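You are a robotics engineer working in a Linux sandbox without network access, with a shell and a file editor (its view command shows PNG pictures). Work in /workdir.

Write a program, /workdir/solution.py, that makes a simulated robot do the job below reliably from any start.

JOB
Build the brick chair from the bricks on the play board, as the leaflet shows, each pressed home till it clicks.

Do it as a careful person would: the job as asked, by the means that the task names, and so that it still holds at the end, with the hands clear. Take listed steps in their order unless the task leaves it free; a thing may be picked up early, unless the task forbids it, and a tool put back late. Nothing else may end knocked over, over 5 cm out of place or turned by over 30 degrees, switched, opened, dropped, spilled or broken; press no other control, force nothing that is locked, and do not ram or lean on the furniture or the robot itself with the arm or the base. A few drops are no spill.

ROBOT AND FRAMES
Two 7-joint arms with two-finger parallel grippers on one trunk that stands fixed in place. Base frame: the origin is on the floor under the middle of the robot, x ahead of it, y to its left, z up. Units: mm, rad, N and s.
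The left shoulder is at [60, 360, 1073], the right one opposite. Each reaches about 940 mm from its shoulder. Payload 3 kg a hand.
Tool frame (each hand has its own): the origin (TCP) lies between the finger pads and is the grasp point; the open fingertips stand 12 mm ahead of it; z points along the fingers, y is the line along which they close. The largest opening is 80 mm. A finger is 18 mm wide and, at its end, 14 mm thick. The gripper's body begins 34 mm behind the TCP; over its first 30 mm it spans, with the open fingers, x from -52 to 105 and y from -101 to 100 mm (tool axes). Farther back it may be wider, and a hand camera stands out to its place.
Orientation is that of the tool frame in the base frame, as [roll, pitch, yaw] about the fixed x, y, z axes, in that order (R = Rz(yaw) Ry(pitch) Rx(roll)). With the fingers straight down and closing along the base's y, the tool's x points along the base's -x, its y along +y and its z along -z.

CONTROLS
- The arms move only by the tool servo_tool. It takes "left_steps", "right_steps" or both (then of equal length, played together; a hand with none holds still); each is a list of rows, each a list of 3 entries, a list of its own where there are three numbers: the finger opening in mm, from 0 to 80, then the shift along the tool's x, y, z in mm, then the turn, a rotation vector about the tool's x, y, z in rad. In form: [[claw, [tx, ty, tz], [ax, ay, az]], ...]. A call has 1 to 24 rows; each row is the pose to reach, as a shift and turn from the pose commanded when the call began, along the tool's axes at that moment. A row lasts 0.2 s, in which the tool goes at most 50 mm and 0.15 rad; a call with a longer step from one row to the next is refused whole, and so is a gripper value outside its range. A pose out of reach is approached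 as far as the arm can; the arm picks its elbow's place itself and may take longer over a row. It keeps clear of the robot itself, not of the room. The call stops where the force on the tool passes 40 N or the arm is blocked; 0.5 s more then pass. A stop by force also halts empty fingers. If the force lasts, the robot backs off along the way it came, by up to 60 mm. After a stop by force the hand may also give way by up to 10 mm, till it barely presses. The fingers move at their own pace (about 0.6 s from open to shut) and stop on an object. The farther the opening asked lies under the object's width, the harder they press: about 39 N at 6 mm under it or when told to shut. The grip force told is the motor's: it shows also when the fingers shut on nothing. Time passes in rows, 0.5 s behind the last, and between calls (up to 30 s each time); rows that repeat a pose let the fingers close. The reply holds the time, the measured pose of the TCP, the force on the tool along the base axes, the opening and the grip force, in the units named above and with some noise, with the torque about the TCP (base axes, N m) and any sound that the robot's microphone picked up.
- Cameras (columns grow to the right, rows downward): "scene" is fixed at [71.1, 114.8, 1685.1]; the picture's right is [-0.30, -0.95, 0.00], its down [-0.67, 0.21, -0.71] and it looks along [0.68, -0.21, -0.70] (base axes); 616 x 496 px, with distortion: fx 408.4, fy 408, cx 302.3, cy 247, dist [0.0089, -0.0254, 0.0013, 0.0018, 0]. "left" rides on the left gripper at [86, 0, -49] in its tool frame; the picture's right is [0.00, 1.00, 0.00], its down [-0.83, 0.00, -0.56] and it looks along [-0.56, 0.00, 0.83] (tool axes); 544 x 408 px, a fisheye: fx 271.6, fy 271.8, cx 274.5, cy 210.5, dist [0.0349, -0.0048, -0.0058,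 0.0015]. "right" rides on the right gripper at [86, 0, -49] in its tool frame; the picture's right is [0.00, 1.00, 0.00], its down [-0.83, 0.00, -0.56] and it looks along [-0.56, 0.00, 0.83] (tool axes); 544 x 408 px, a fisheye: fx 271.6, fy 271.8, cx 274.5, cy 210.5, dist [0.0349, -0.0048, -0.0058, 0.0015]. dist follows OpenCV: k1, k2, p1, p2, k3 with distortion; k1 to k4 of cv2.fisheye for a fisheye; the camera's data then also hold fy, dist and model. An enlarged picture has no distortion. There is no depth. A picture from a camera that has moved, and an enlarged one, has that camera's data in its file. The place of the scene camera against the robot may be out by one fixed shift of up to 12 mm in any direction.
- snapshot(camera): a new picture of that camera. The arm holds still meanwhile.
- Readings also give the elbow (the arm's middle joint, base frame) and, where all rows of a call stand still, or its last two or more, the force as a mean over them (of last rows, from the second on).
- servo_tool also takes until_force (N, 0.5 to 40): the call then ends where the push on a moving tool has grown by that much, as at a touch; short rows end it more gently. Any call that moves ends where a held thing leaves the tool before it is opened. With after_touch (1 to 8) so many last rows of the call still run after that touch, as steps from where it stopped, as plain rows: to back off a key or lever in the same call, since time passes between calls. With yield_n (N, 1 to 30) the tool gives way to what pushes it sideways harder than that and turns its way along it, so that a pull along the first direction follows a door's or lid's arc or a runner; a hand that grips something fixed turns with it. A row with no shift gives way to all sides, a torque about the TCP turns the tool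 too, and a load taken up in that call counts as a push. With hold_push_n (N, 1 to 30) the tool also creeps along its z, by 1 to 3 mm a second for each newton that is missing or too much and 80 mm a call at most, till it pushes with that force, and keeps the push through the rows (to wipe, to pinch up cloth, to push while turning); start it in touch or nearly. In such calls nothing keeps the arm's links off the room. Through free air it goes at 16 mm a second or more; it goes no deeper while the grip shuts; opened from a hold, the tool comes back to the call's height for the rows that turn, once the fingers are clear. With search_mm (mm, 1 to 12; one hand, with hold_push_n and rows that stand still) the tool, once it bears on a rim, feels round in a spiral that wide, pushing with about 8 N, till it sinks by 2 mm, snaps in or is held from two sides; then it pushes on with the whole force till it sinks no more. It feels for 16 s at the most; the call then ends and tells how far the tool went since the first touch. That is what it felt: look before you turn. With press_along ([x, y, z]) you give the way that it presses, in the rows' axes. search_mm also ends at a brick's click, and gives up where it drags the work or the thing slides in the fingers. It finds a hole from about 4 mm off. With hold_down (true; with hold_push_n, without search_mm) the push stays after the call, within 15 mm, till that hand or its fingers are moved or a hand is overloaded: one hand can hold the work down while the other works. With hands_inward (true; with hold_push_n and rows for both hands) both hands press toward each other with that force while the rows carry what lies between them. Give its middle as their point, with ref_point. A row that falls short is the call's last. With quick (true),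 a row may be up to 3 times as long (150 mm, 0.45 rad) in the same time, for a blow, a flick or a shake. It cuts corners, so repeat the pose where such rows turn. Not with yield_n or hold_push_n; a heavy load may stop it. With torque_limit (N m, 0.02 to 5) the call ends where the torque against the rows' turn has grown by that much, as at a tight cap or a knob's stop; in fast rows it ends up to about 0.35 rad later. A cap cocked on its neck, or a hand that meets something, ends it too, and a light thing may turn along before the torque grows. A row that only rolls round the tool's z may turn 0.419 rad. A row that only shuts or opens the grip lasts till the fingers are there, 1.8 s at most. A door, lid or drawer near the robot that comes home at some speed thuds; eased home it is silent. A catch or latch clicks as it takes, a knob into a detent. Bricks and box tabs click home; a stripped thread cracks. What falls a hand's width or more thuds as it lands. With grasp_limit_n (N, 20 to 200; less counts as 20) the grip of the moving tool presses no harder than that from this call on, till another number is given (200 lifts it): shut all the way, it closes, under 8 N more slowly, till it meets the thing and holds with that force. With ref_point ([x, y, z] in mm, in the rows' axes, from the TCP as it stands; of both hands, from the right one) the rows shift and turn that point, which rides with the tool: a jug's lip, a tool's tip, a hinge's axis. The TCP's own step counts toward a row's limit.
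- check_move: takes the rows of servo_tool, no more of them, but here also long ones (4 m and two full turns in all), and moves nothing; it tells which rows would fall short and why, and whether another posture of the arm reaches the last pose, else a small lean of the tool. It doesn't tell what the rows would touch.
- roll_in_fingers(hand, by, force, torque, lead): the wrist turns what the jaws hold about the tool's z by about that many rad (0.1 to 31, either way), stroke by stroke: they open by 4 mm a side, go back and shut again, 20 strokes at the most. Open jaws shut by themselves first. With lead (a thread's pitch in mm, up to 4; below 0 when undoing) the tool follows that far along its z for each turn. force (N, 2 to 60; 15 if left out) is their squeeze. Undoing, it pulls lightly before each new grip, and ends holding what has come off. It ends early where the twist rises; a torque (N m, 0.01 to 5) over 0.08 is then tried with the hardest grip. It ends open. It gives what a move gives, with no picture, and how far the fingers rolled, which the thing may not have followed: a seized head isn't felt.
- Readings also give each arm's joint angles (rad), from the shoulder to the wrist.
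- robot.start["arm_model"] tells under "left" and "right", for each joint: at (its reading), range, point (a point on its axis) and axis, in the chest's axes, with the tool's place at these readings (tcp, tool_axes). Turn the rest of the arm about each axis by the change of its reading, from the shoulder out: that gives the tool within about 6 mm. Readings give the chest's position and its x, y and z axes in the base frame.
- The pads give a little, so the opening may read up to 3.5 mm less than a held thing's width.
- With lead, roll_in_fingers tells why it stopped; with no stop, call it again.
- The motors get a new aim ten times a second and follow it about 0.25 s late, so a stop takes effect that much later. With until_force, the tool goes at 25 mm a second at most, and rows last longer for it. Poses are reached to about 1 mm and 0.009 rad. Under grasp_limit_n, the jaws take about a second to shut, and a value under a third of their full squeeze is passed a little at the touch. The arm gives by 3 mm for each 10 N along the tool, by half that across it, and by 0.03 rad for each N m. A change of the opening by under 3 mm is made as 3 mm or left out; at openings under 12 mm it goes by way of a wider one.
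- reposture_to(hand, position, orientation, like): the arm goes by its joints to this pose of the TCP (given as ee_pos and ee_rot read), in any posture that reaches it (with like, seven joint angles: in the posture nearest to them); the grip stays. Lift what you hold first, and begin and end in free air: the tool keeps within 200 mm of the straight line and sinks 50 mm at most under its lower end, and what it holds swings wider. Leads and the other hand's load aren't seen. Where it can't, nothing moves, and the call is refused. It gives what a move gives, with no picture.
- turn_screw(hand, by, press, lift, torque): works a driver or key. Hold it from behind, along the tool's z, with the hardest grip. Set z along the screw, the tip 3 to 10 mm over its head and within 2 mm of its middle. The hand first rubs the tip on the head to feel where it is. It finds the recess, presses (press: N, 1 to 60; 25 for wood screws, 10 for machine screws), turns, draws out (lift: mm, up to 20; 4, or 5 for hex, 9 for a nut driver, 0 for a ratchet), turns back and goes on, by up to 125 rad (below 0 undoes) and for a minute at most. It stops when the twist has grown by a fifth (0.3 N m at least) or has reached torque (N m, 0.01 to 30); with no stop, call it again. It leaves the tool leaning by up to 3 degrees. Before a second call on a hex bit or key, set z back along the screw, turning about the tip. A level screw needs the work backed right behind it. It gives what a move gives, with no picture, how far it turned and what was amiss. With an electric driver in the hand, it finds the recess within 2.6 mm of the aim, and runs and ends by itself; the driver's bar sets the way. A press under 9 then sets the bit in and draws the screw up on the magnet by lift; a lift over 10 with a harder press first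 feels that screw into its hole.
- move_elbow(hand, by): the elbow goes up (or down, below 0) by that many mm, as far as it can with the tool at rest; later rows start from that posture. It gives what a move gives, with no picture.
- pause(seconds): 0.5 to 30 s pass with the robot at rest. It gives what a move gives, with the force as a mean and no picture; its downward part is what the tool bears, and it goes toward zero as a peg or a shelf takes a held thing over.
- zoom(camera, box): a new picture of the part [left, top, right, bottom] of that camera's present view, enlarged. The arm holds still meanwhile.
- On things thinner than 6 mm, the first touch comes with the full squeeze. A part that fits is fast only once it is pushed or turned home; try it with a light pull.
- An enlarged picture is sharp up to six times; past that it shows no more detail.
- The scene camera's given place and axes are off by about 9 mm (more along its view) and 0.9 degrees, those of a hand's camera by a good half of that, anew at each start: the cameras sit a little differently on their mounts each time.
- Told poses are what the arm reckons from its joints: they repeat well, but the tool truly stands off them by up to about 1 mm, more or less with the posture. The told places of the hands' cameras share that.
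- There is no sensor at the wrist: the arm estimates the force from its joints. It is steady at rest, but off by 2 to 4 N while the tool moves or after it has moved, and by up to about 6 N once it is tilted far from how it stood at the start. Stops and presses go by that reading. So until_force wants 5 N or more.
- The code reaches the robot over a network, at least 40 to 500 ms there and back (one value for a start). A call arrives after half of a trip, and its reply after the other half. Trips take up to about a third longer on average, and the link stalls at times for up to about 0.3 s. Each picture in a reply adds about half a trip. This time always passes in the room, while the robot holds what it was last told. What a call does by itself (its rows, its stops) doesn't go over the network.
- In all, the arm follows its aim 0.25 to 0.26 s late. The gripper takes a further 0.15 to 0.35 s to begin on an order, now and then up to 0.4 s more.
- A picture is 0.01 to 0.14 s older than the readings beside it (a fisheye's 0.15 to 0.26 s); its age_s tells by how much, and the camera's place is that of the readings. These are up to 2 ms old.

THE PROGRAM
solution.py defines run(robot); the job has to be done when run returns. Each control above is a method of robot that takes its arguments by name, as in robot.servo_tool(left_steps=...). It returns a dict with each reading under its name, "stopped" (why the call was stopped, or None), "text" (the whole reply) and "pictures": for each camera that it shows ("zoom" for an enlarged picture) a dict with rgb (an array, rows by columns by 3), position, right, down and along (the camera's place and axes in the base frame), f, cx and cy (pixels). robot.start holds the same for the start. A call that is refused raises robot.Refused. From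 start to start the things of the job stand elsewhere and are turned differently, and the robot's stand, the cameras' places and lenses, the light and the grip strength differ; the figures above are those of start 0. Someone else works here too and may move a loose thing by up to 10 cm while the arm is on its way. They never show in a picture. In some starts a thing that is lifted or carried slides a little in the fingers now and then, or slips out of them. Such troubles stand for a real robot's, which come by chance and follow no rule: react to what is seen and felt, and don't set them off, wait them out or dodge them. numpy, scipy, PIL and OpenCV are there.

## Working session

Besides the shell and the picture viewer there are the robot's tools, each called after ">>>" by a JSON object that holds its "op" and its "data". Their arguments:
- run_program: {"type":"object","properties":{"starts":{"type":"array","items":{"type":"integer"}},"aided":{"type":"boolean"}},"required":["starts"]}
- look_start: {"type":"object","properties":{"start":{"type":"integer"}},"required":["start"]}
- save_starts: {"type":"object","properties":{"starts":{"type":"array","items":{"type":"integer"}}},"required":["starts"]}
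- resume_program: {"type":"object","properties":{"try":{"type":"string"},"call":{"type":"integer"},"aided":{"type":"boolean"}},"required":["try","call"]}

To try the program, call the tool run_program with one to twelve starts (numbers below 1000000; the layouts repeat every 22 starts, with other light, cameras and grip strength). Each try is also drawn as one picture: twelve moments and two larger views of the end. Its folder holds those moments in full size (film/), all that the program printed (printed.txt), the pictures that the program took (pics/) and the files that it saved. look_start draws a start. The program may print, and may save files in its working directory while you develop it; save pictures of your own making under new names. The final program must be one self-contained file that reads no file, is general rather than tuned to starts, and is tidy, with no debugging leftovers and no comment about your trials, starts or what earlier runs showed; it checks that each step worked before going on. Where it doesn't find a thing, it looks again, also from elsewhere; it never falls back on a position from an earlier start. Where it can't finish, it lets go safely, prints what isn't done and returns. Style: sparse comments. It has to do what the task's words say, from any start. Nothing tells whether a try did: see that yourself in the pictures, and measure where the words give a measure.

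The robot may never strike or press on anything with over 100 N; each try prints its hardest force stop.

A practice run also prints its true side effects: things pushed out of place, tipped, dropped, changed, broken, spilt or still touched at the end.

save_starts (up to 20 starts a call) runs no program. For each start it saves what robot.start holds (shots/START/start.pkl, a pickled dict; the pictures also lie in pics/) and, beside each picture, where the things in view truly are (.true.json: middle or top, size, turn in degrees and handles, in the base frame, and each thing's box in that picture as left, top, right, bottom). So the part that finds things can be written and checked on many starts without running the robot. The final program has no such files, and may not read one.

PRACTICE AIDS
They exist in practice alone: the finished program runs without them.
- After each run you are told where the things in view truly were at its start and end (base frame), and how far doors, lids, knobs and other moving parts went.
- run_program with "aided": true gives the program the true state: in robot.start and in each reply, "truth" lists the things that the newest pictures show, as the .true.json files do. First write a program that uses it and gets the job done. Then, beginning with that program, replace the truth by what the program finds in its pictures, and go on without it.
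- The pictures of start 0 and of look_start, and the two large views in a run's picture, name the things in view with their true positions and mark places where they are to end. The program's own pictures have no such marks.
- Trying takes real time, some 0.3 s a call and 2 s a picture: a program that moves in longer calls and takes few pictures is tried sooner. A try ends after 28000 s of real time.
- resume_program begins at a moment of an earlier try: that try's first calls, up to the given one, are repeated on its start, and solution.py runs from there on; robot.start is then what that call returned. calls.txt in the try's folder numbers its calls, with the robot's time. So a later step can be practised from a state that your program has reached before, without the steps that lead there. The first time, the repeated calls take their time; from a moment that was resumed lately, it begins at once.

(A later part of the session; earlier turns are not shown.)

```bash
cd /workdir/dev; cat p6_build.py | tail -n +421; cat p5_plan.py
```

```text
            down = (-UP @ arm.aim[:3, :3]).tolist()
            arm.move(shifted(arm.aim, shift), step=10, hold_push_n=8, press_along=down)
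            piece.T = shifted(piece.T, (arm.tool - grasp.tool)[:3, 3] * [1, 1, 0])
            self.rise(15)
            arm.opening = 60
            self.rise()
            self.locate(piece)
            return True
        return False

    def clear_away(self, piece, keep_out=(), fixed=None):
        """Takes a step towards laying a piece where it is handy and out of the way."""
        scene, arms, fixed = self.scene, self.arms, fixed or [self.scene.base]

        def without(removed):
            return placed(scene.parts(scene.base), scene.base.T) + [
                (p.kind, p.T) for p in scene.loose if p is not piece and p not in removed]

        def take(which, keep_out):
            def plan(arms):
                return any_grasp(scene, arms, which)
            grasp = plan(arms)
            if grasp:
                self.pick(grasp, plan, keep_out)
            return grasp

        def make_room():
            grasp = any_grasp(scene, arms, piece, without([p for p in scene.loose if p not in fixed]))
            return grasp and any(take(p, [*keep_out, *hand_outline(grasp.tool)]) for p in hindrances(scene, grasp))

        def handy(T, removed):
            grasp = any_grasp(scene, arms, Piece(piece.kind, T), without(removed))
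            return grasp and grasp.cost < 40

        def in_reach(chair):
            then = scene.with_chair_at(chair)
            return any_grasp(then, arms, piece) or fingertip_hold(then, arms, piece, top_points(piece.kind))

        def move_chair():
            return len(fixed) == 1 and in_reach(raised(scene.base.T, -500)) and self.slide(
                scene.base, lambda T, _: workable(scene, arms, T, 8) and in_reach(T), [piece])

        if not (take(piece, keep_out) or make_room() or self.slide(piece, handy, fixed) or move_chair()):
            self.unsure_at = piece.T[:3, 3]
            raise Trouble(f"the {piece.kind.name} cannot be moved")

    # ---- the job

    def fetch(self):
        """Takes the chair's next part, or first clears away what hinders that."""
        scene, index = self.scene, self.scene.built
        kind, slot = scene.next_part()
        loose = neighbours(scene, [(BASE, scene.base.T)], np.inf)
        wanted = [p for p in loose if scene.in_place(p)] or [p for p in loose if p.kind is kind]

        def plan(arms, piece):
            return direct_grasp(scene, arms, piece, index, scene.pieces(piece))

        options = [g._replace(cost=g.cost + 10 * (g.arm is not self.arm) + 4 * k)
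                   for k, g in enumerate(plan(self.arms, p) for p in wanted) if g]
        best = cheapest(options)
        others = [p for p in loose if not best or p is not best.piece]
        on_chair = [p for p in neighbours(scene, [(BASE, scene.base.T)], -2) if p in others]
        crowding = [p for p in neighbours(scene, [(kind, slot)], 20)
                    if not best and skins([(p.kind, p.T)])[:, 2].max() > slot[2, 3]]
        for piece in itertools.chain(on_chair, crowding, (p for p in others if urgent(scene, self.arms, p))):
            return self.clear_away(piece)
        if best:
            return self.pick(best, lambda arms: plan(arms, best.piece))
        awkward = cheapest(any_grasp(scene, self.arms, p) for p in wanted)
        self.clear_away(awkward.piece if awkward else wanted[self.rng.integers(len(wanted))])

    def advance(self):
        scene = self.scene
        if self.unsure_at is not None:
            self.search()
        elif self.held:
            self.mount() if self.to_press else self.lay_down()
        elif not any(p.kind is CHAIR[scene.built][0] for p in scene.loose):
            self.search()
            if not any(p.kind is CHAIR[scene.built][0] for p in scene.loose):
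                raise Trouble(f"no {CHAIR[scene.built][0].name} is to be seen")
        elif not workable(scene, self.arms, scene.base.T):
            if not self.slide(scene.base, lambda T, _: workable(scene, self.arms, T, 12)):
                self.unsure_at = scene.base.T[:3, 3]
                raise Trouble("the chair cannot be brought to a good place")
        else:
            self.fetch()

    def add_part(self):
        """Works till the chair has one more part."""
        built, troubles = self.scene.built, 0
        for _ in range(60):
            try:
                self.advance()
            except Trouble as trouble:
                troubles += 1
                if troubles > 11:
                    raise
                print("Trying again:", trouble)
            if self.scene.built > built or troubles in (4, 8):
                for arm in self.arms:
                    arm.shunned.clear()
            if self.scene.built > built:
                return
        raise Trouble(f"the {CHAIR[built][0].name} would not go on")

    def stand_back(self):
        """Puts down what is held, and takes the hand away."""
        if self.held:
            with suppress(Trouble):
                self.lay_down()
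        if self.held:
            self.arm.move(raised(self.arm.tool, self.scene.board[2, 3] - self.arm.tool[2, 3]), step=4, until_force=6)
            self.let_go(WIDTH + 10)
        if self.scene:
            self.park()


def run(robot):
    builder = Builder(robot)
    try:
        builder.survey()
        for _ in LEAFLET:
            builder.add_part()
        print("The chair is built.")
    except Trouble as trouble:
        left = CHAIR[builder.scene.built if builder.scene else 1:]
        print(f"Not done, as {trouble}. Still to go on:", ", ".join(kind.name for kind, _ in left))
    with suppress(Trouble):
        builder.stand_back()


# ---------------------------------------------------------------- planning

WIDTH = 2 * half_size(LEG)[1]
HOVER = 50.0
# Gripper's body, camera, and wrist, for y >= 0 in the tool frame.
BODY = np.array([[[-52, -1, -75], [40, 101, -34]], [[40, -1, -95], [108, 50, -34]],
                 [[-60, -1, -120], [60, 104, -75]], [[-75, -1, -290], [75, 75, -120]]], float)
FOREARM, FOREARM_RADIUS = np.array([[0, -60, 0], [300, 60, 0]], float), 78.0
UNDERSIDE = np.vstack([surface(box, 25) * [1, s, 1] for box in BODY[:2] for s in (1, -1)])

Grasp = namedtuple("Grasp", "cost arm piece tool opening direct")


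def cheapest(options):
    return min((option for option in options if option), key=lambda option: option[0], default=None)


def finger_boxes(opening):
    y = opening / 2
    return np.array([[[-9.5, y, -10], [9.5, y + 14, TIP]], [[-10.5, y + 3, -19], [10.5, y + 20, -10]],
                     [[-11, y + 9, -34], [11, y + 24, -19]]])


class Space:
    """Tells how much room an arm has among the given pieces and the scene's other things."""

    def __init__(self, scene, pieces):
        self.scene, self.points = scene, skins(pieces)

    def room(self, arm, tool, opening, load=None):
        back, forearm = inv(tool), arm.forearm(tool)
        boxes = np.concatenate([finger_boxes(opening), BODY]).transpose(1, 0, 2)
        under = apply(tool, UNDERSIDE)
        room = (under[:, 2] - self.scene.ground(under, 20)).min() - 4
        for points, radius, margins in ((self.points, 170, [0.5] * 3 + [3] * 4), (self.scene.clutter, 380, 9)):
            high = apply(inv(forearm), points[points[:, 2] > forearm[2, 3] - 120])
            room = min(room, box_distance(high, FOREARM).min(initial=1e6) - FOREARM_RADIUS)
            near = apply(back, points[norm(points - tool[:3, 3]) < radius])
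            if len(near) and room > -15:
                mirrored = np.c_[near[:, 0], np.abs(near[:, 1]), near[:, 2]]
                room = min(room, (box_distance(mirrored[:, None], boxes) - margins).min())
                if load:
                    room = min(room, box_distance(apply(inv(load.T), near), bounds(load.kind)).min() - np.min(margins))
        return room


def apart(points, pieces):
    """Least distance, seen from above, between points and pieces."""
    return min(box_distance(apply(inv(T), points)[:, :2], bounds(kind)[:, :2]).min(initial=1e6) for kind, T in pieces)


def neighbours(scene, pieces, within, skip=None):
    """The loose pieces near the given ones, the nearest first."""
    gaps = [(apart(skins([(p.kind, p.T)]), pieces), p) for p in scene.loose if p is not skip]
    return [p for gap, p in sorted(gaps, key=lambda g: g[0]) if gap < within]


@lru_cache(None)
def grasp_table(kind):
    """Tool poses in a piece's frame, their costs, and which of them can press the piece home."""
    end = half_size(kind)[0] - 14
    rows = []
    for turn, lean, roll, skew, offset in itertools.product(
            symmetries(kind), (0, 0.15, -0.15, 0.3, -0.3, 0.45, -0.45, 0.6, -0.6, 0.75, -0.75),
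            (0, 0.15, -0.15, 0.28, -0.28), (0, 0.3, -0.3), (0, end / 2, -end / 2, end, -end) if end > 9 else (0,)):
        lift = 6.5 - 4 * abs(lean) if kind.height > PLATE else 0.3
        anchor = pose((offset, 0, lift + 5 * np.cos(lean) + 9 * abs(np.sin(lean))), (0, 0, skew))
        tool = turn @ anchor @ pose(turn=(roll, 0, 0)) @ pose(turn=(0, lean, 0)) @ DOWN @ pose((0, 0, 5 - TIP))
        cost = 30 * abs(lean) + 110 * abs(roll) + 130 * abs(skew) + 0.45 * abs(offset)
        rows.append((tool, cost, not (roll or skew or offset) and abs(lean) < 0.35))
    return tuple(np.array(column) for column in zip(*rows))


def fit_fingers(scene, piece, tool):
    """The tool centred on the piece and kept off what is under it, with the width to span; None if it would not hold."""
    body = surface(bounds(piece.kind, False), 3)
    column = np.vstack([apply(raised(piece.T, -drop), body) for drop in (0, 6, 12)])
    for _ in range(2):
        local = apply(inv(tool), column)
        span = local[(np.abs(local[:, 0]) < 12) & (local[:, 2] < TIP + 1), 1]
        if not len(span):
            return None
        tool, width = tool @ pose((0, (span.min() + span.max()) / 2, 0)), np.ptp(span)
        tips = apply(tool, [(x, s * (width / 2 + y), TIP) for x in (-9, 9) for s in (1, -1) for y in (0, 9, 19)])
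        floor = scene.ground(tips, 2) + 0.3
        if skins([(piece.kind, piece.T)])[:, 2].min() > scene.board[2, 3] + 4:
            floor = np.maximum(floor, scene.support(tips, piece) + 1.5)
        tool = raised(tool, max(0, (floor - tips[:, 2]).max()))
    local = apply(inv(tool) @ piece.T, body)
    local = local[np.abs(local[:, 0]) < 9]
    for side in (1, -1):
        face = local[side * local[:, 1] > (side * local[:, 1]).max(initial=0) - 3.5]
        if TIP - face[:, 2].min(initial=99) < (6.5 if piece.kind.height > PLATE else 3):
            return None
    return tool, width


def grasps(scene, arm, piece, space, direct=False):
    """Grasps that the arm has room and reach for, roughly the cheapest first."""
    local, cost, plain = grasp_table(piece.kind)
    tools = piece.T @ local
    spare = arm.prospect(tools)
    twist = arm.twist(tools)[1]
    cost = cost + 20 * norm(lean_of(tools)) + 0.5 * np.maximum(25 - spare, 0)
    cost = cost + 2 * twist ** 2 + 1.5 * np.abs(twist - arm.twist(arm.tool)[1])
    usable = (spare > 5) & (norm(lean_of(tools)) < 0.8) & (plain | (not direct))
    for k in [k for k in np.argsort(cost) if usable[k]][:500]:
        if space.room(arm, raised(tools[k], 5), WIDTH + 6) < 0:
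            continue
        tool, width = fit_fingers(scene, piece, tools[k]) or (None, 99)
        for slack in (7, 3):
            opening = width + 2 * slack
            room = min(space.room(arm, raised(tool, z), opening) for z in (0, 20, 40)) if opening < 80 else -1
            if room > 0:
                yield Grasp(cost[k] + 7 - slack + 3 * max(4 - room, 0), arm, piece, tool, opening, direct)
                break


def any_grasp(scene, arms, piece, pieces=None, direct=False):
    space = Space(scene, scene.pieces(piece) if pieces is None else pieces)
    return cheapest(g for arm in arms for g in itertools.islice(grasps(scene, arm, piece, space, direct), 4))


def hindrances(scene, grasp):
    """The loose pieces that are in the way of a grasp."""
    return [p for p in scene.loose if p is not grasp.piece and min(
        Space(scene, [(p.kind, p.T)]).room(grasp.arm, raised(grasp.tool, z), grasp.opening) for z in (0, 20, 40)) <= 0]


def hand_outline(tool):
    """Stand-in pieces that cover the hand, seen from above."""
    return [(BASE, tool @ pose((x, y, -50))) for x in (0, 50) for y in (-50, 50)]


def seatings(scene, arm, held, space, index):
    """Ways (cost, slot) in which the arm can press a held piece on as that part of the chair."""
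    found = []
    for turn in symmetries(held.kind):
        slot = CHAIR[index][1] @ turn
        tool = scene.base.T @ slot @ inv(held.T)
        spare = min(arm.prospect(tool), arm.reach(raised(tool, HOVER)))
        room = space.room(arm, tool, WIDTH + 3) if spare > 10 else -1
        if room > 0:
            found.append((0.3 * max(50 - spare, 0) + 2 * arm.twist(tool)[1] ** 2 + 3 * max(1.5 - room, 0), slot))
    return sorted(found, key=lambda f: f[0])


def direct_grasp(scene, arms, piece, index, site):
    """The best grasp that can go on to press the piece on as that part of the chair, among the site's pieces."""
    space, site = Space(scene, scene.pieces(piece, index)), Space(scene, site)
    return cheapest(grasp._replace(cost=grasp.cost + cost) for arm in arms
                    for grasp in itertools.islice(grasps(scene, arm, piece, space, True), 6)
                    for cost, _ in seatings(scene, arm, Piece(piece.kind, inv(grasp.tool) @ piece.T), site, index))


def urgent(scene, arms, piece):
    """Whether a piece had better be moved before the chair's next part goes on."""
    now, then = (placed(CHAIR[:n], scene.base.T) for n in (scene.built, scene.built + 1))
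    for direct in (True, False):
        if any_grasp(scene, arms, piece, then, direct):
            return False
        if any_grasp(scene, arms, piece, now, direct) or scene.built > LEGS and not piece.laid:
            return True
    return False


def free_spot(scene, arm, arms, held, keep_out=()):
    """A pose on the board where the arm can lay the held piece so that it is easy to take again."""
    index = max(k for k, part in enumerate(CHAIR) if part[0] is held.kind)
    space, taken = Space(scene, scene.pieces()), np.vstack([skins([*scene.pieces(), *keep_out]), scene.clutter])
    centres = grid(scene.board, scene.half - 25, 15).reshape(-1, 3)
    centres = centres[cKDTree(taken[:, :2]).query(centres[:, :2])[0] > 24]
    spots = np.array([flat(c, yaw) for c in centres for yaw in np.arange(12) * np.pi / 6]).reshape(-1, 4, 4)
    tools = spots @ inv(held.T)
    spare = arm.prospect(tools)
    upright = np.max([a.reach(spots @ turn @ raised(DOWN, 15)) for a in arms for turn in symmetries(BEAM)], axis=0)
    cost = (norm(tools[:, :3, 3] - arm.tool[:3, 3]) + 25 * np.abs(arm.twist(tools)[1] - arm.twist(arm.tool)[1])
            + 3 * np.maximum(40 - np.minimum(spare, upright), 0))
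    order = [k for k in np.argsort(cost) if spare[k] > 8
             and scene.inset(apply(spots[k], corners(bounds(held.kind)))).min() > 6]
    gaps = {k: apart(taken[norm(taken - spots[k, :3, 3]) < 110], [(held.kind, spots[k])]) for k in order}
    for distance, use in ((23, index), (12, index), (23, scene.built), (12, scene.built), (6, None)):
        site = placed(CHAIR[:index], scene.base.T)
        for k in [k for k in order if gaps[k] > distance and (use is None or upright[k] > 15)][:250]:
            piece = Piece(held.kind, spots[k])
            if space.room(arm, tools[k], WIDTH + 10) > 0 and (
                    use is None or direct_grasp(scene, arms, piece, index, site) if use in (None, index)
                    else any_grasp(scene, arms, piece, direct=True)):
                return piece.T


def workable(scene, arms, base, margin=0.0):
    """Whether the board bears the chair at that pose, with the places of the parts to come in one arm's reach."""
    slots = np.array([raised(base @ slot, 15) for _, slot in CHAIR[scene.built:]])
    spare = max(np.max([arm.reach(slots @ turn @ DOWN) for turn in symmetries(BEAM)], axis=0).min() for arm in arms)
    return scene.inset(apply(base, corners(bounds(BASE)))).min() > margin - 7 and spare > 14 + margin


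def fingertip_hold(scene, arms, piece, points, shift=(0, 0, 0)):
    """The best pose in which shut fingers bear on a piece at one of these points of it, and can go on by a shift."""
    here, there = Space(scene, scene.pieces()), Space(scene, scene.pieces(piece))
    found = []
    for point, arm, lean, yaw in itertools.product(points, arms, (0, 0.2, 0.4, 0.6), np.arange(12) * np.pi / 6):
        top = apply(piece.T, point)
        tool = downward(top, yaw + yaw_of(piece.T), lean * unit(np.cross(top - arm.shoulder, UP)))
        tips = apply(tool, corners(np.array([[-8, -12, TIP], [8, 12, TIP]])))
        tool = shifted(tool, top - np.average(tips, 0, np.exp(tips[:, 2].min() - tips[:, 2])))
        end = shifted(tool, np.add(shift, 3 * UP))
        if (min(arm.prospect(tool), arm.reach(end)) > 8
                and min(here.room(arm, raised(tool, 3), 0), there.room(arm, end, 0)) > 0):
            cost = 40 * lean + 2 * arm.twist(tool)[1] ** 2 + 0.3 * max(40 - arm.reach(tool), 0)
            found.append(Grasp(cost + 0.4 * norm(point - points[0]), arm, piece, tool, 0, False))
    return cheapest(found)


def top_points(kind):
    """Points on the studs that fingertips can bear on: the middle one first."""
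    x, y = (kind.nx - 2) * PITCH / 2, (kind.ny - 2) * PITCH / 2
    return np.array([(*xy, kind.height + STUD_H) for xy in dict.fromkeys([(0, 0), *itertools.product((x, -x), (y, -y))])])


def drawing_points(scene, piece):
    if piece is not scene.base or scene.built == 1:
        return top_points(piece.kind)
    centre = apply(piece.T, 200 * UP)
    return [(scene.support(centre) - piece.T[2, 3]) * UP]


def slides(scene, piece, fixed):
    """Straight slides (shift, poses passed, loose pieces in the way) for a piece, the least trouble first."""
    inset = scene.inset(piece.T[:3, 3])
    beside = skins([(piece.kind, piece.T)])[:, 2].min() < scene.board[2, 3] - 5 and tilt_of(piece.T) < 0.06
    walls = np.vstack([skins([(p.kind, p.T) for p in fixed]), scene.clutter[scene.clutter[:, 2] < piece.T[2, 3] + 50]])
    found = []
    for a, distance in itertools.product(np.arange(16) * np.pi / 8, (15, 30, 50, 75, 100, 125, 150, 175, 200, 240)):
        shift = distance * scene.board[:3, :3] @ [np.cos(a), np.sin(a), 0]
        swept = [(piece.kind, shifted(piece.T, t * shift)) for t in np.linspace(8 / distance, 1, distance // 20 + 2)]
        new = scene.inset(piece.T[:3, 3] + shift)
        if (abs(new - inset) < 3 if beside else new > min(25, inset)) and apart(walls, swept) > 2:
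            found.append((shift, swept, neighbours(scene, swept, 3, piece)))
    return sorted(found, key=lambda f: norm(f[0]) + 100 * len(f[2]))


def route(scene, arm, goal, load=None):
    """Rows from the arm's pose to the goal that keep clear of everything, as low as can be."""
    space, opening = Space(scene, scene.pieces()), max(arm.gap, arm.opening)
    need = min(10, space.room(arm, arm.aim, opening, load) - 1, space.room(arm, goal, opening, load) - 1)

    def over(T, z):
        T = raised(T, z - T[2, 3])
        inward = unit((arm.shoulder - T[:3, 3]) * [1, 1, 0])
        return shifted(T, inward * np.clip(1.3 * (3 - arm.reach(T)), 0, 80))

    low = max(arm.aim[2, 3], goal[2, 3])
    middle_way = downward(arm.shoulder + [450, -arm.sign * 200, 0], 0)
    ways = [[goal]] + [[over(T, low + rise) for T in (arm.aim, *via, goal)] + [goal]
                       for via in ((), (middle_way,)) for rise in (0, 25, 50, 90, 140, 200, 280)]
    for waypoints in ways:
        poses = arm.path(waypoints, 22 if load else 40)
        if (arm.reach(np.array(poses)).min() > min(0, arm.reach(arm.aim) - 1)
                and all(space.room(arm, T, opening, load) >= need for T in poses) and arm.can_do(poses)):
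            return poses
    arm.shunned.append(goal)
    raise Trouble(f"the {arm.side} hand finds no free way")


def between_pads(T, most=np.pi):
    """A piece's pose in the tool frame once the pads have squared it up, with at most so much slant."""
    return pose(T[:3, 3] * [1, 0, 1], (0, np.clip(np.arctan2(-T[0, 2], -T[2, 2]), -most, most), 0)) @ DOWN


def firm(held):
    """Whether a piece sits between the pads so that it can be pressed on."""
    top = apply(held.T, held.kind.height * UP)
    return abs(top[0]) < 8 and top[2] < TIP - 3 and held.T[2, 2] < -0.9
```

```bash
cd /workdir/dev; cat p3_arm.py p4_scene.py
```

```text
# ---------------------------------------------------------------- arms

DOWN = pose(turn=(0, np.pi, 0))
TIP = 11.8
WRIST_BACK, WRIST_SIDE, ARM_LENGTH = 207.0, 88.0, 719.0
ROWS = 24


def downward(position, yaw, lean=(0, 0, 0)):
    return pose(position, lean) @ flat((0, 0, 0), yaw) @ DOWN


def raised(T, height):
    return shifted(T, height * UP)


def aside(tool, xy):
    return shifted(tool, apply(flat((0, 0, 0), yaw_of(tool)), (*xy, 0)))


def lean_of(tool):
    axis = np.cross(UP, -tool[..., :3, 2])
    return unit(axis) * np.arctan2(norm(axis), -tool[..., 2, 2])[..., None]


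class Arm:
    def __init__(self, robot, side):
        self.robot, self.side = robot, side
        self.sign = 1 if side == "left" else -1
        start = robot.start
        self.shoulder = np.array(start["chest position"]) + start["arm_model"][side]["point"][0]
        self.parking = downward(self.shoulder + [270, self.sign * 120, 105], 0)
        self.usual_joints = list(start[side + "_joint angles"])
        self.read(start)
        self.aim, self.opening = self.tool, 80.0
        self.fisheye = start["pictures"][side]
        self.mount = inv(self.tool) @ camera_pose(self.fisheye)
        self.correction, self.calibrated = np.eye(4), False
        self.gains = np.ones(3)
        self.clicks, self.shunned = 0, []

    def read(self, reply):
        turn = Rotation.from_euler("xyz", reply[self.side + "_ee_rot"]).as_rotvec()
        self.tool = pose(reply[self.side + "_ee_pos"], turn)
        self.force = np.array(reply[self.side + "_force"], float)
        self.gap = reply[self.side + "_finger_gap"]

    def call(self, control, **arguments):
        try:
            reply = getattr(self.robot, control)(**arguments)
        except self.robot.Refused as refusal:
            raise Trouble(f"{control} was refused: {refusal}") from None
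        if self.side + "_ee_pos" in reply:
            self.read(reply)
        self.clicks += "click" in str(reply.get("heard"))
        return reply

    def rows(self, poses):
        rows, turn = [], np.zeros(3)
        for step in inv(self.aim) @ np.array(poses):
            short_way = turn_of(step)
            turn = short_way - 2 * np.pi * unit(short_way) * (norm(short_way - turn) > np.pi)
            rows.append([float(self.opening), step[:3, 3].tolist(), turn.tolist()])
        return {self.side + "_steps": rows}

    def play(self, poses, **options):
        """Runs through the poses; returns why it ended early, or None."""
        for k in range(0, len(poses), ROWS):
            part = poses[k:k + ROWS]
            reply = self.call("servo_tool", **self.rows(part), **options)
            stopped = reply["stopped"] or ("out of reach" if "out of reach" in reply["text"] else None)
            self.aim = self.tool if stopped or "hold_push_n" in options else part[-1]
            if stopped:
                return stopped

    def can_do(self, poses):
        sparse = poses[::-(len(poses) // ROWS + 1)][::-1]
        return not self.call("check_move", **self.rows(sparse)).get(self.side + " hand would fall short")

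    def twist(self, tool):
        """Heading of the arm, and the hand's yaw against it, taken from the middle of the last joint's range."""
        out = tool[..., :3, 3] - self.shoulder
        heading = np.arctan2(out[..., 1], out[..., 0]) - self.sign * np.pi / 4
        yaw = np.arctan2(-tool[..., 1, 0] - tool[..., 0, 1], tool[..., 1, 1] - tool[..., 0, 0])
        return heading, wrap(yaw - heading)

    def reach(self, tool):
        """Millimetres that the arm has to spare at these poses."""
        axis = tool[..., :3, 2]
        wrist = tool[..., :3, 3] - WRIST_BACK * axis - self.shoulder
        along = (wrist * axis).sum(-1)
        length = np.hypot(along, norm(wrist - along[..., None] * axis) - WRIST_SIDE)
        return np.minimum(ARM_LENGTH - length, 200 * (2.65 - np.abs(self.twist(tool)[1])))

    def forearm(self, tool):
        """A frame at the forearm's end, with x towards the shoulder and y along the wrist's hinge."""
        axis = tool[:3, 2]
        wrist = tool[:3, 3] - WRIST_BACK * axis
        hinge = unit(np.cross(axis, wrist - self.shoulder))
        frame = pose(wrist - WRIST_SIDE * np.cross(hinge, axis))
        back = unit(self.shoulder - frame[:3, 3])
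        frame[:3, :3] = np.c_[back, hinge, np.cross(back, hinge)]
        return frame

    def prospect(self, tool):
        """As reach, but with none to spare near poses that have led to trouble."""
        spare = self.reach(tool)
        for T in self.shunned:
            alike = (norm(tool[..., :2, 3] - T[:2, 3]) < 25) & ((tool[..., :3, :3] * T[:3, :3]).sum((-1, -2)) > 2.9)
            spare = np.where(alike, -1, spare)
        return spare

    def path(self, waypoints, step=40.0, turn=0.125):
        poses = []
        for a, b in zip([self.aim, *waypoints], waypoints):
            lean_a, lean_b, yaw_a, yaw_b = lean_of(a), lean_of(b), sum(self.twist(a)), sum(self.twist(b))
            if abs(wrap(yaw_b - yaw_a)) < 0.2:
                yaw_b = yaw_a + wrap(yaw_b - yaw_a)
            n = int(max(norm(b[:3, 3] - a[:3, 3]) / step, (abs(yaw_b - yaw_a) + norm(lean_b - lean_a)) / turn)) + 1
            poses += [downward(a[:3, 3] + t * (b[:3, 3] - a[:3, 3]), yaw_a + t * (yaw_b - yaw_a),
                               lean_a + t * (lean_b - lean_a)) for t in np.arange(1, n + 1) / n]
        return poses

    def move(self, *waypoints, step=40.0, **options):
        poses = self.path(waypoints, step)
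        return self.play(poses + poses[-1:], **options)

    def reposture(self, goal):
        self.call("reposture_to", hand=self.side, position=goal[:3, 3].tolist(), like=self.usual_joints,
                  orientation=Rotation.from_matrix(goal[:3, :3]).as_euler("xyz").tolist())
        self.aim = self.tool

    def settle(self, target, point=(0, 0, 0), within=0.3, tries=3):
        """Moves the aim till the measured yaw, and the place of a point in the tool frame, are the target's."""
        for _ in range(tries):
            shift, yaw = apply(target, point) - apply(self.tool, point), turn_of(target @ inv(self.tool))[2]
            if norm(shift * [1, 1, 0.35]) < within and abs(yaw) < within / 60:
                break
            self.move(flat(self.aim[:3, 3] + 0.85 * shift, 0.7 * yaw) @ pose(turn=turn_of(self.aim)))

    def open_to(self, opening):
        self.opening = opening
        self.play([self.aim])

    def view(self, points=None, margin=6.0):
        """A whole picture, or one enlarged on the given points."""
        if points is None:
            picture = self.fisheye = self.call("snapshot", camera=self.side)["pictures"][self.side]
        else:
            wide = View(self.fisheye, self.tool @ self.mount)
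            pixels = np.clip(wide.project(points), 0, wide.size)
            centre = np.clip((pixels.min(0) + pixels.max(0)) / 2, 30, wide.size - 30)
            half = np.maximum(np.ptp(pixels, axis=0) / 2 + margin * wide.scale(np.mean(points, 0)), 30)
            box = np.r_[np.maximum(centre - half, 0), np.minimum(centre + half, wide.size)]
            picture = self.call("zoom", camera=self.side, box=[int(v) for v in box])["pictures"]["zoom"]
        camera = camera_pose(picture) @ self.correction
        return View(picture, camera, camera @ inv(self.mount), self.gap, self.gains)

    def calibrate(self):
        """Finds where the camera truly sits from the look of the fingers."""
        self.call("pause", seconds=0.5)
        views = []
        for opening in (40, 0, 80):
            self.open_to(opening)
            views.append(self.view(apply(self.tool, hand_edges(self.gap)[0]), 5))
        told = inv(self.tool) @ views[-1].camera @ inv(self.correction)
        for view in views:
            view.camera = told
        mount, score = fit_mount(views)
        if score > 0.45:
            self.mount, self.correction, self.calibrated = mount, inv(told) @ mount, True


# ---------------------------------------------------------------- what lies on the table

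BOARD_THICKNESS = 9.0
CELL = 2.0
SLOPES = [np.zeros(3), *circle(np.zeros(3), 0.22, 6)[0], *circle(np.zeros(3), 0.45, 10)[0]]


def grid(T, half, step=CELL):
    x, y = np.meshgrid(*(np.arange(-h, h + 0.01, step) for h in half[:2]))
    return apply(T, np.dstack([x, y, 0 * x]))


def look_down(view, cells, pieces=()):
    """Colours at a grid of points, and which of the points can be seen."""
    seen = view.clear(cells.reshape(-1, 3)).reshape(cells.shape[:2])
    for kind, T in pieces:
        box = bounds(kind) + [[-4], [4]]
        seen &= ~crosses_box(apply(inv(T), cells.reshape(-1, 3)), apply(inv(T), view.eye), box).reshape(seen.shape)
    return sample(view.rgb, view.project(cells)), seen


def patches(mask, width, least):
    """Masks of the connected patches that are at least so many cells wide and large."""
    mask = cv2.morphologyEx(np.uint8(mask), cv2.MORPH_CLOSE, np.ones((3, 3)))
    labels, n = ndimage.label(cv2.morphologyEx(mask, cv2.MORPH_OPEN, np.ones((width, width))))
    sizes = np.bincount(labels.ravel(), minlength=n + 1)[1:]
    return [labels == k + 1 for k in np.argsort(-sizes) if sizes[k] >= least]


def stereo_points(views, heights):
    """Points on whatever shows edges, from pictures taken a few centimetres apart."""
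    greys = [cv2.GaussianBlur(np.sqrt(v.rgb.mean(2)), (0, 0), 0.8) for v in views]
    strength = norm(views[0].edges(1.0))
    strength[(ndimage.maximum_filter(strength, 3) > strength) | (strength < 0.03)] = 0
    pixels = np.argwhere(strength)[:, ::-1].astype(float)
    pixels = pixels[views[0].rays(pixels)[:, 2] < -0.35]
    points = np.stack([views[0].at_height(pixels, z) for z in heights], 1)
    around = np.mgrid[-4:5, -4:5].reshape(2, -1).T

    def patch(grey, where):
        values = sample(grey, where[:, None] + around)
        return unit(values - values.mean(1, keepdims=True))

    wanted = patch(greys[0], pixels)
    fit = np.min([[(patch(grey, view.project(points[:, k])) * wanted).sum(1) for k in range(len(heights))]
                  for view, grey in zip(views[1:], greys[1:])], axis=0).T
    best = fit.argmax(1)
    rival = np.where(np.abs(np.arange(len(heights)) - best[:, None]) > 5, fit, -1).max(1)
    points, fit = points[np.arange(len(best)), best], fit.max(1)
    sure = (fit > 0.9) & (1 - rival > 2.5 * (1 - fit) + 0.03) & (best > 0) & (best < len(heights) - 1)
    return points[sure & np.all([view.clear(points) for view in views], axis=0)]


def top_edges(kind):
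    points, tangents = piece_edges(kind, 3, 8)
    top = points[:, 2] > kind.height + STUD_H / 2
    top |= (points[:, 2] == kind.height) & (np.abs(points[:, :2]) > half_size(kind)[:2] - 0.1).any(1)
    return points[top], tangents[top]


def base_guesses(view):
    """Level poses for the base plate, one for each green patch, at the distance that its size asks for."""
    level = flat(view.eye + [150, 0, -300], 0)
    cells = grid(level, (400, 450), 1.5)
    rgb, seen = look_down(view, cells)
    for patch in patches(has_colour(rgb, "green") & seen, 5, 1000)[:3]:
        centre, size, angle = cv2.minAreaRect(np.float32(cells[patch][:, :2]))
        scale = np.sqrt(np.prod(2 * half_size(BASE)[:2] + 3) / np.prod(size))
        top = view.eye + (np.array([*centre, level[2, 3]]) - view.eye) * scale
        if 1.1 < max(size) / min(size) < 1.6 and scale < 2.2:
            yield flat(top - PLATE * UP, np.radians(angle + 90 * (size[1] > size[0])))


def confirm_base(view, guess):
    poses = [shifted(guess, (guess[:3, 3] - view.eye) * s) @ flat((0, 0, 0), a)
             for s in np.arange(-0.06, 0.061, 0.015) for a in np.arange(-0.1, 0.101, 0.025)]
    T, score = fit_body(view, alone(BASE), poses, 14, edges=top_edges(BASE))
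    return T if score > 0.5 and tilt_of(T) < 0.3 and (colour_share(view, alone(BASE), T) or 0) > 0.5 else None


def white_near(view, base):
    ring = apply(base, np.vstack([circle(np.zeros(3), r, 120)[0] for r in (90, 105, 120)]))
    rgb = sample(view.rgb, view.project(ring))[view.clear(ring)]
    dim = rgb.min(1)
    return np.median(rgb[(dim >= np.percentile(dim, 45)) & (dim <= np.percentile(dim, 80))], axis=0)


def board_outline(views, base):
    """Pose and half size of the white board on which the base plate lies."""
    cells = grid(flat(base[:3, 3], 0), (640, 640))
    votes, looks = np.zeros((2,) + cells.shape[:2])
    for view in views:
        rgb, seen = look_down(view, cells)
        rgb = rgb / white_near(view, base)
        votes += seen & (rgb.min(2) > 0.55) & (rgb.min(2) > 0.72 * rgb.max(2))
        looks += seen
    near = norm(cells - base[:3, 3]) < 120
    board = max(patches(votes > 0.7 * looks, 5, 2000), key=lambda patch: (patch & near).sum())
    centre, size, angle = cv2.minAreaRect(np.float32(cells[board][:, :2]))
    turn = np.radians(angle + 90 * (size[1] > size[0]))
    return flat([*centre, base[2, 3]], turn), np.sort(size)[::-1] / 2


@dataclass(eq=False)
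class Piece:
    kind: Kind
    T: np.ndarray
    laid: bool = False


class Scene:
    """The board, the chair as far as it stands, the loose pieces, and points on everything else."""

    def __init__(self, base, board, half):
        self.base, self.board, self.half = Piece(BASE, base), board, half
        self.built, self.loose, self.clutter = 1, [], np.zeros((0, 3))

    def parts(self, piece):
        return CHAIR[:self.built] if piece is self.base else alone(piece.kind)

    def pieces(self, skip=None, built=None):
        chair = [] if skip is self.base else placed(CHAIR[:built or self.built], self.base.T)
        return chair + [(p.kind, p.T) for p in self.loose if p is not skip]

    def next_part(self):
        kind, slot = CHAIR[self.built]
        return kind, self.base.T @ slot

    def in_place(self, piece):
        kind, slot = self.next_part()
        return piece.kind is kind and norm((piece.T - slot)[:3, 3]) < 8

    def with_chair_at(self, T):
        other = copy(self)
        other.base = Piece(BASE, T)
        return other

    def missing(self):
        return Counter(kind for kind, _ in CHAIR[self.built:]) - Counter(p.kind for p in self.loose)

    def inset(self, points):
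        """How far inside the board's edge the points lie."""
        return (self.half - np.abs(apply(inv(self.board), points)[..., :2])).min(-1)

    def ground(self, points, margin=0.0):
        return self.board[2, 3] - BOARD_THICKNESS * (self.inset(points) < -margin)

    def support(self, points, skip=None, margin=0.0):
        """Height of whatever lies under the points."""
        z = self.ground(points, margin)
        for kind, T in self.pieces(skip):
            box = np.array([f(apply(pose(turn=(0, 0, -yaw_of(T))) @ T, corners(bounds(kind))), axis=0) for f in (np.min, np.max)])
            local = apply(pose(turn=(0, 0, -yaw_of(T))), points)
            over = (box_distance(local[..., :2], box[:, :2]) < margin) & (points[..., 2] > box[0, 2] + 2)
            z = np.where(over, np.maximum(z, box[1, 2]), z)
        return z

    def misfit(self, kind, T):
        """Millimetres by which a piece at that pose would float, or sink into what is under it."""
        points = apply(T, skin(kind))
        gap = (points[:, 2] - self.support(points, margin=-2)).min()
        on_studs = points[:, 2].min() > self.board[2, 3] + 4
        return max(gap, -gap - STUD_H * on_studs, 0)

    def set_clutter(self, points):
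        off_base = box_distance(apply(inv(self.base.T), points), bounds(BASE)) > 40
        points = points[(points[:, 2] > self.board[2, 3] + 15) & (self.inset(points) < 0) & off_base]
        points = points[cKDTree(points).query(points, 7)[0][:, -1] < 20]
        drops = np.arange(0, 400, 20)[:, None, None] * UP
        points = (points - drops).reshape(-1, 3)
        points = points[points[:, 2] > self.board[2, 3]]
        self.clutter = points[np.unique(np.rint(points / 12), axis=0, return_index=True)[1]]

    def add(self, piece):
        self.loose = [p for p in self.loose if not overlap((p.kind, p.T), (piece.kind, piece.T))] + [piece]
        self.clutter = self.clutter[box_distance(apply(inv(piece.T), self.clutter), bounds(piece.kind)) > 25]

    def white(self, view):
        rgb, seen = look_down(view, grid(self.board, self.half - 10, 10), self.pieces())
        return np.percentile(rgb[seen].min(1), 60) if seen.sum() > 30 else np.percentile(view.rgb.min(2), 85)

    def sightings(self, view, colour, margin):
        """Points on each patch of that colour that no known piece accounts for, the likeliest first."""
        cells = grid(shifted(self.board, 10 * UP), self.half + margin)
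        alike = (colour, "yellow", "orange") if colour == "brown" else (colour,)
        rgb, seen = look_down(view, cells, [p for p in self.pieces() if p[0].colour in alike])
        rgb = cv2.GaussianBlur(rgb, (0, 0), 1.3) / self.white(view)
        mask = seen & has_colour(rgb, colour, 1.0)
        warmth = np.minimum(rgb @ np.float32([0.3, 0.7, -1]), 0.15)
        if colour == "brown":
            table = seen & (self.inset(cells) < 0) & (rgb.max(2) < 0.45)
            mask &= warmth > 0.025 + np.percentile(np.r_[warmth[table], 0], 70) * (self.inset(cells) < 8)
        found = [p for p in patches(mask, 6, 110)
                 if np.ptp(cells[p], axis=0).max() < 270 and unit(view.eye - cells[p].mean(0))[2] > 0.6]
        return [cells[p] for p in sorted(found, key=lambda p: -min(self.inset(cells[p]).max(), 0) - 600 * warmth[p].mean())]

    def levels(self, eye, point):
        """Where along a sight line a piece could lie: on the ground, or on the pieces that the line passes over."""
        heights = self.board[2, 3] + np.arange(10, 140, 4.0)
        line = eye + (point - eye) * ((heights - eye[2]) / (point[2] - eye[2]))[:, None]
        under = self.support(line, margin=-4)
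        resting = line[(np.abs(heights - under - 12) <= 2) & (under > self.board[2, 3])]
        return [np.r_[point[:2], self.ground(point) + 12], *resting]

    def identify(self, view, colour, patch):
        """The piece that an enlarged picture shows at a coloured patch, or None."""
        found, chair = [], placed(self.parts(self.base), self.base.T)
        radius, edges = norm(patch - patch.mean(0)).max(), top_edges(POST)
        for centre in self.levels(view.eye, patch.mean(0)):
            squares = [(pose(centre, slope) @ flat((0, 0, -10), yaw), *edges)
                       for slope in SLOPES for yaw in np.arange(0, np.pi / 2, 0.1)]
            probes = [fit_edges([(view, *edges)], T, 1.2, (T, [9] * 3 + [0.1] * 3))
                      for T in match_poses(view, squares, 12 + radius / 4, 3)]
            grain = pose(centre, turn_of(max(probes, key=lambda f: f[1])[0]))
            for kind in (k for k in KINDS[1:] if k.colour == colour):
                window = 14 + min(abs(radius - norm(half_size(kind)[:2])), 50)
                poses = [grain @ pose((0, 0, -10), (0, 0, yaw)) @ pose(turn=(0, pitch, spin))
                         for yaw in (0, np.pi / 2)[:1 + (kind.nx > 2)]
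                         for pitch in (0, -0.05, 0.05) for spin in (0, -0.025, 0.025)]
                T, score = fit_body(view, alone(kind), poses, window, edges=top_edges(kind))
                score -= 0.015 * max(self.misfit(kind, T) - 3, 0)
                fresh = not any(overlap((kind, T), part) for part in chair)
                if score > 0.5 and fresh and (colour_share(view, alone(kind), T) or 0) > 0.45:
                    found.append((score + 0.15 * (kind.nx > 2), Piece(kind, T)))
        return max(found, key=lambda f: f[0])[1] if found else None
```

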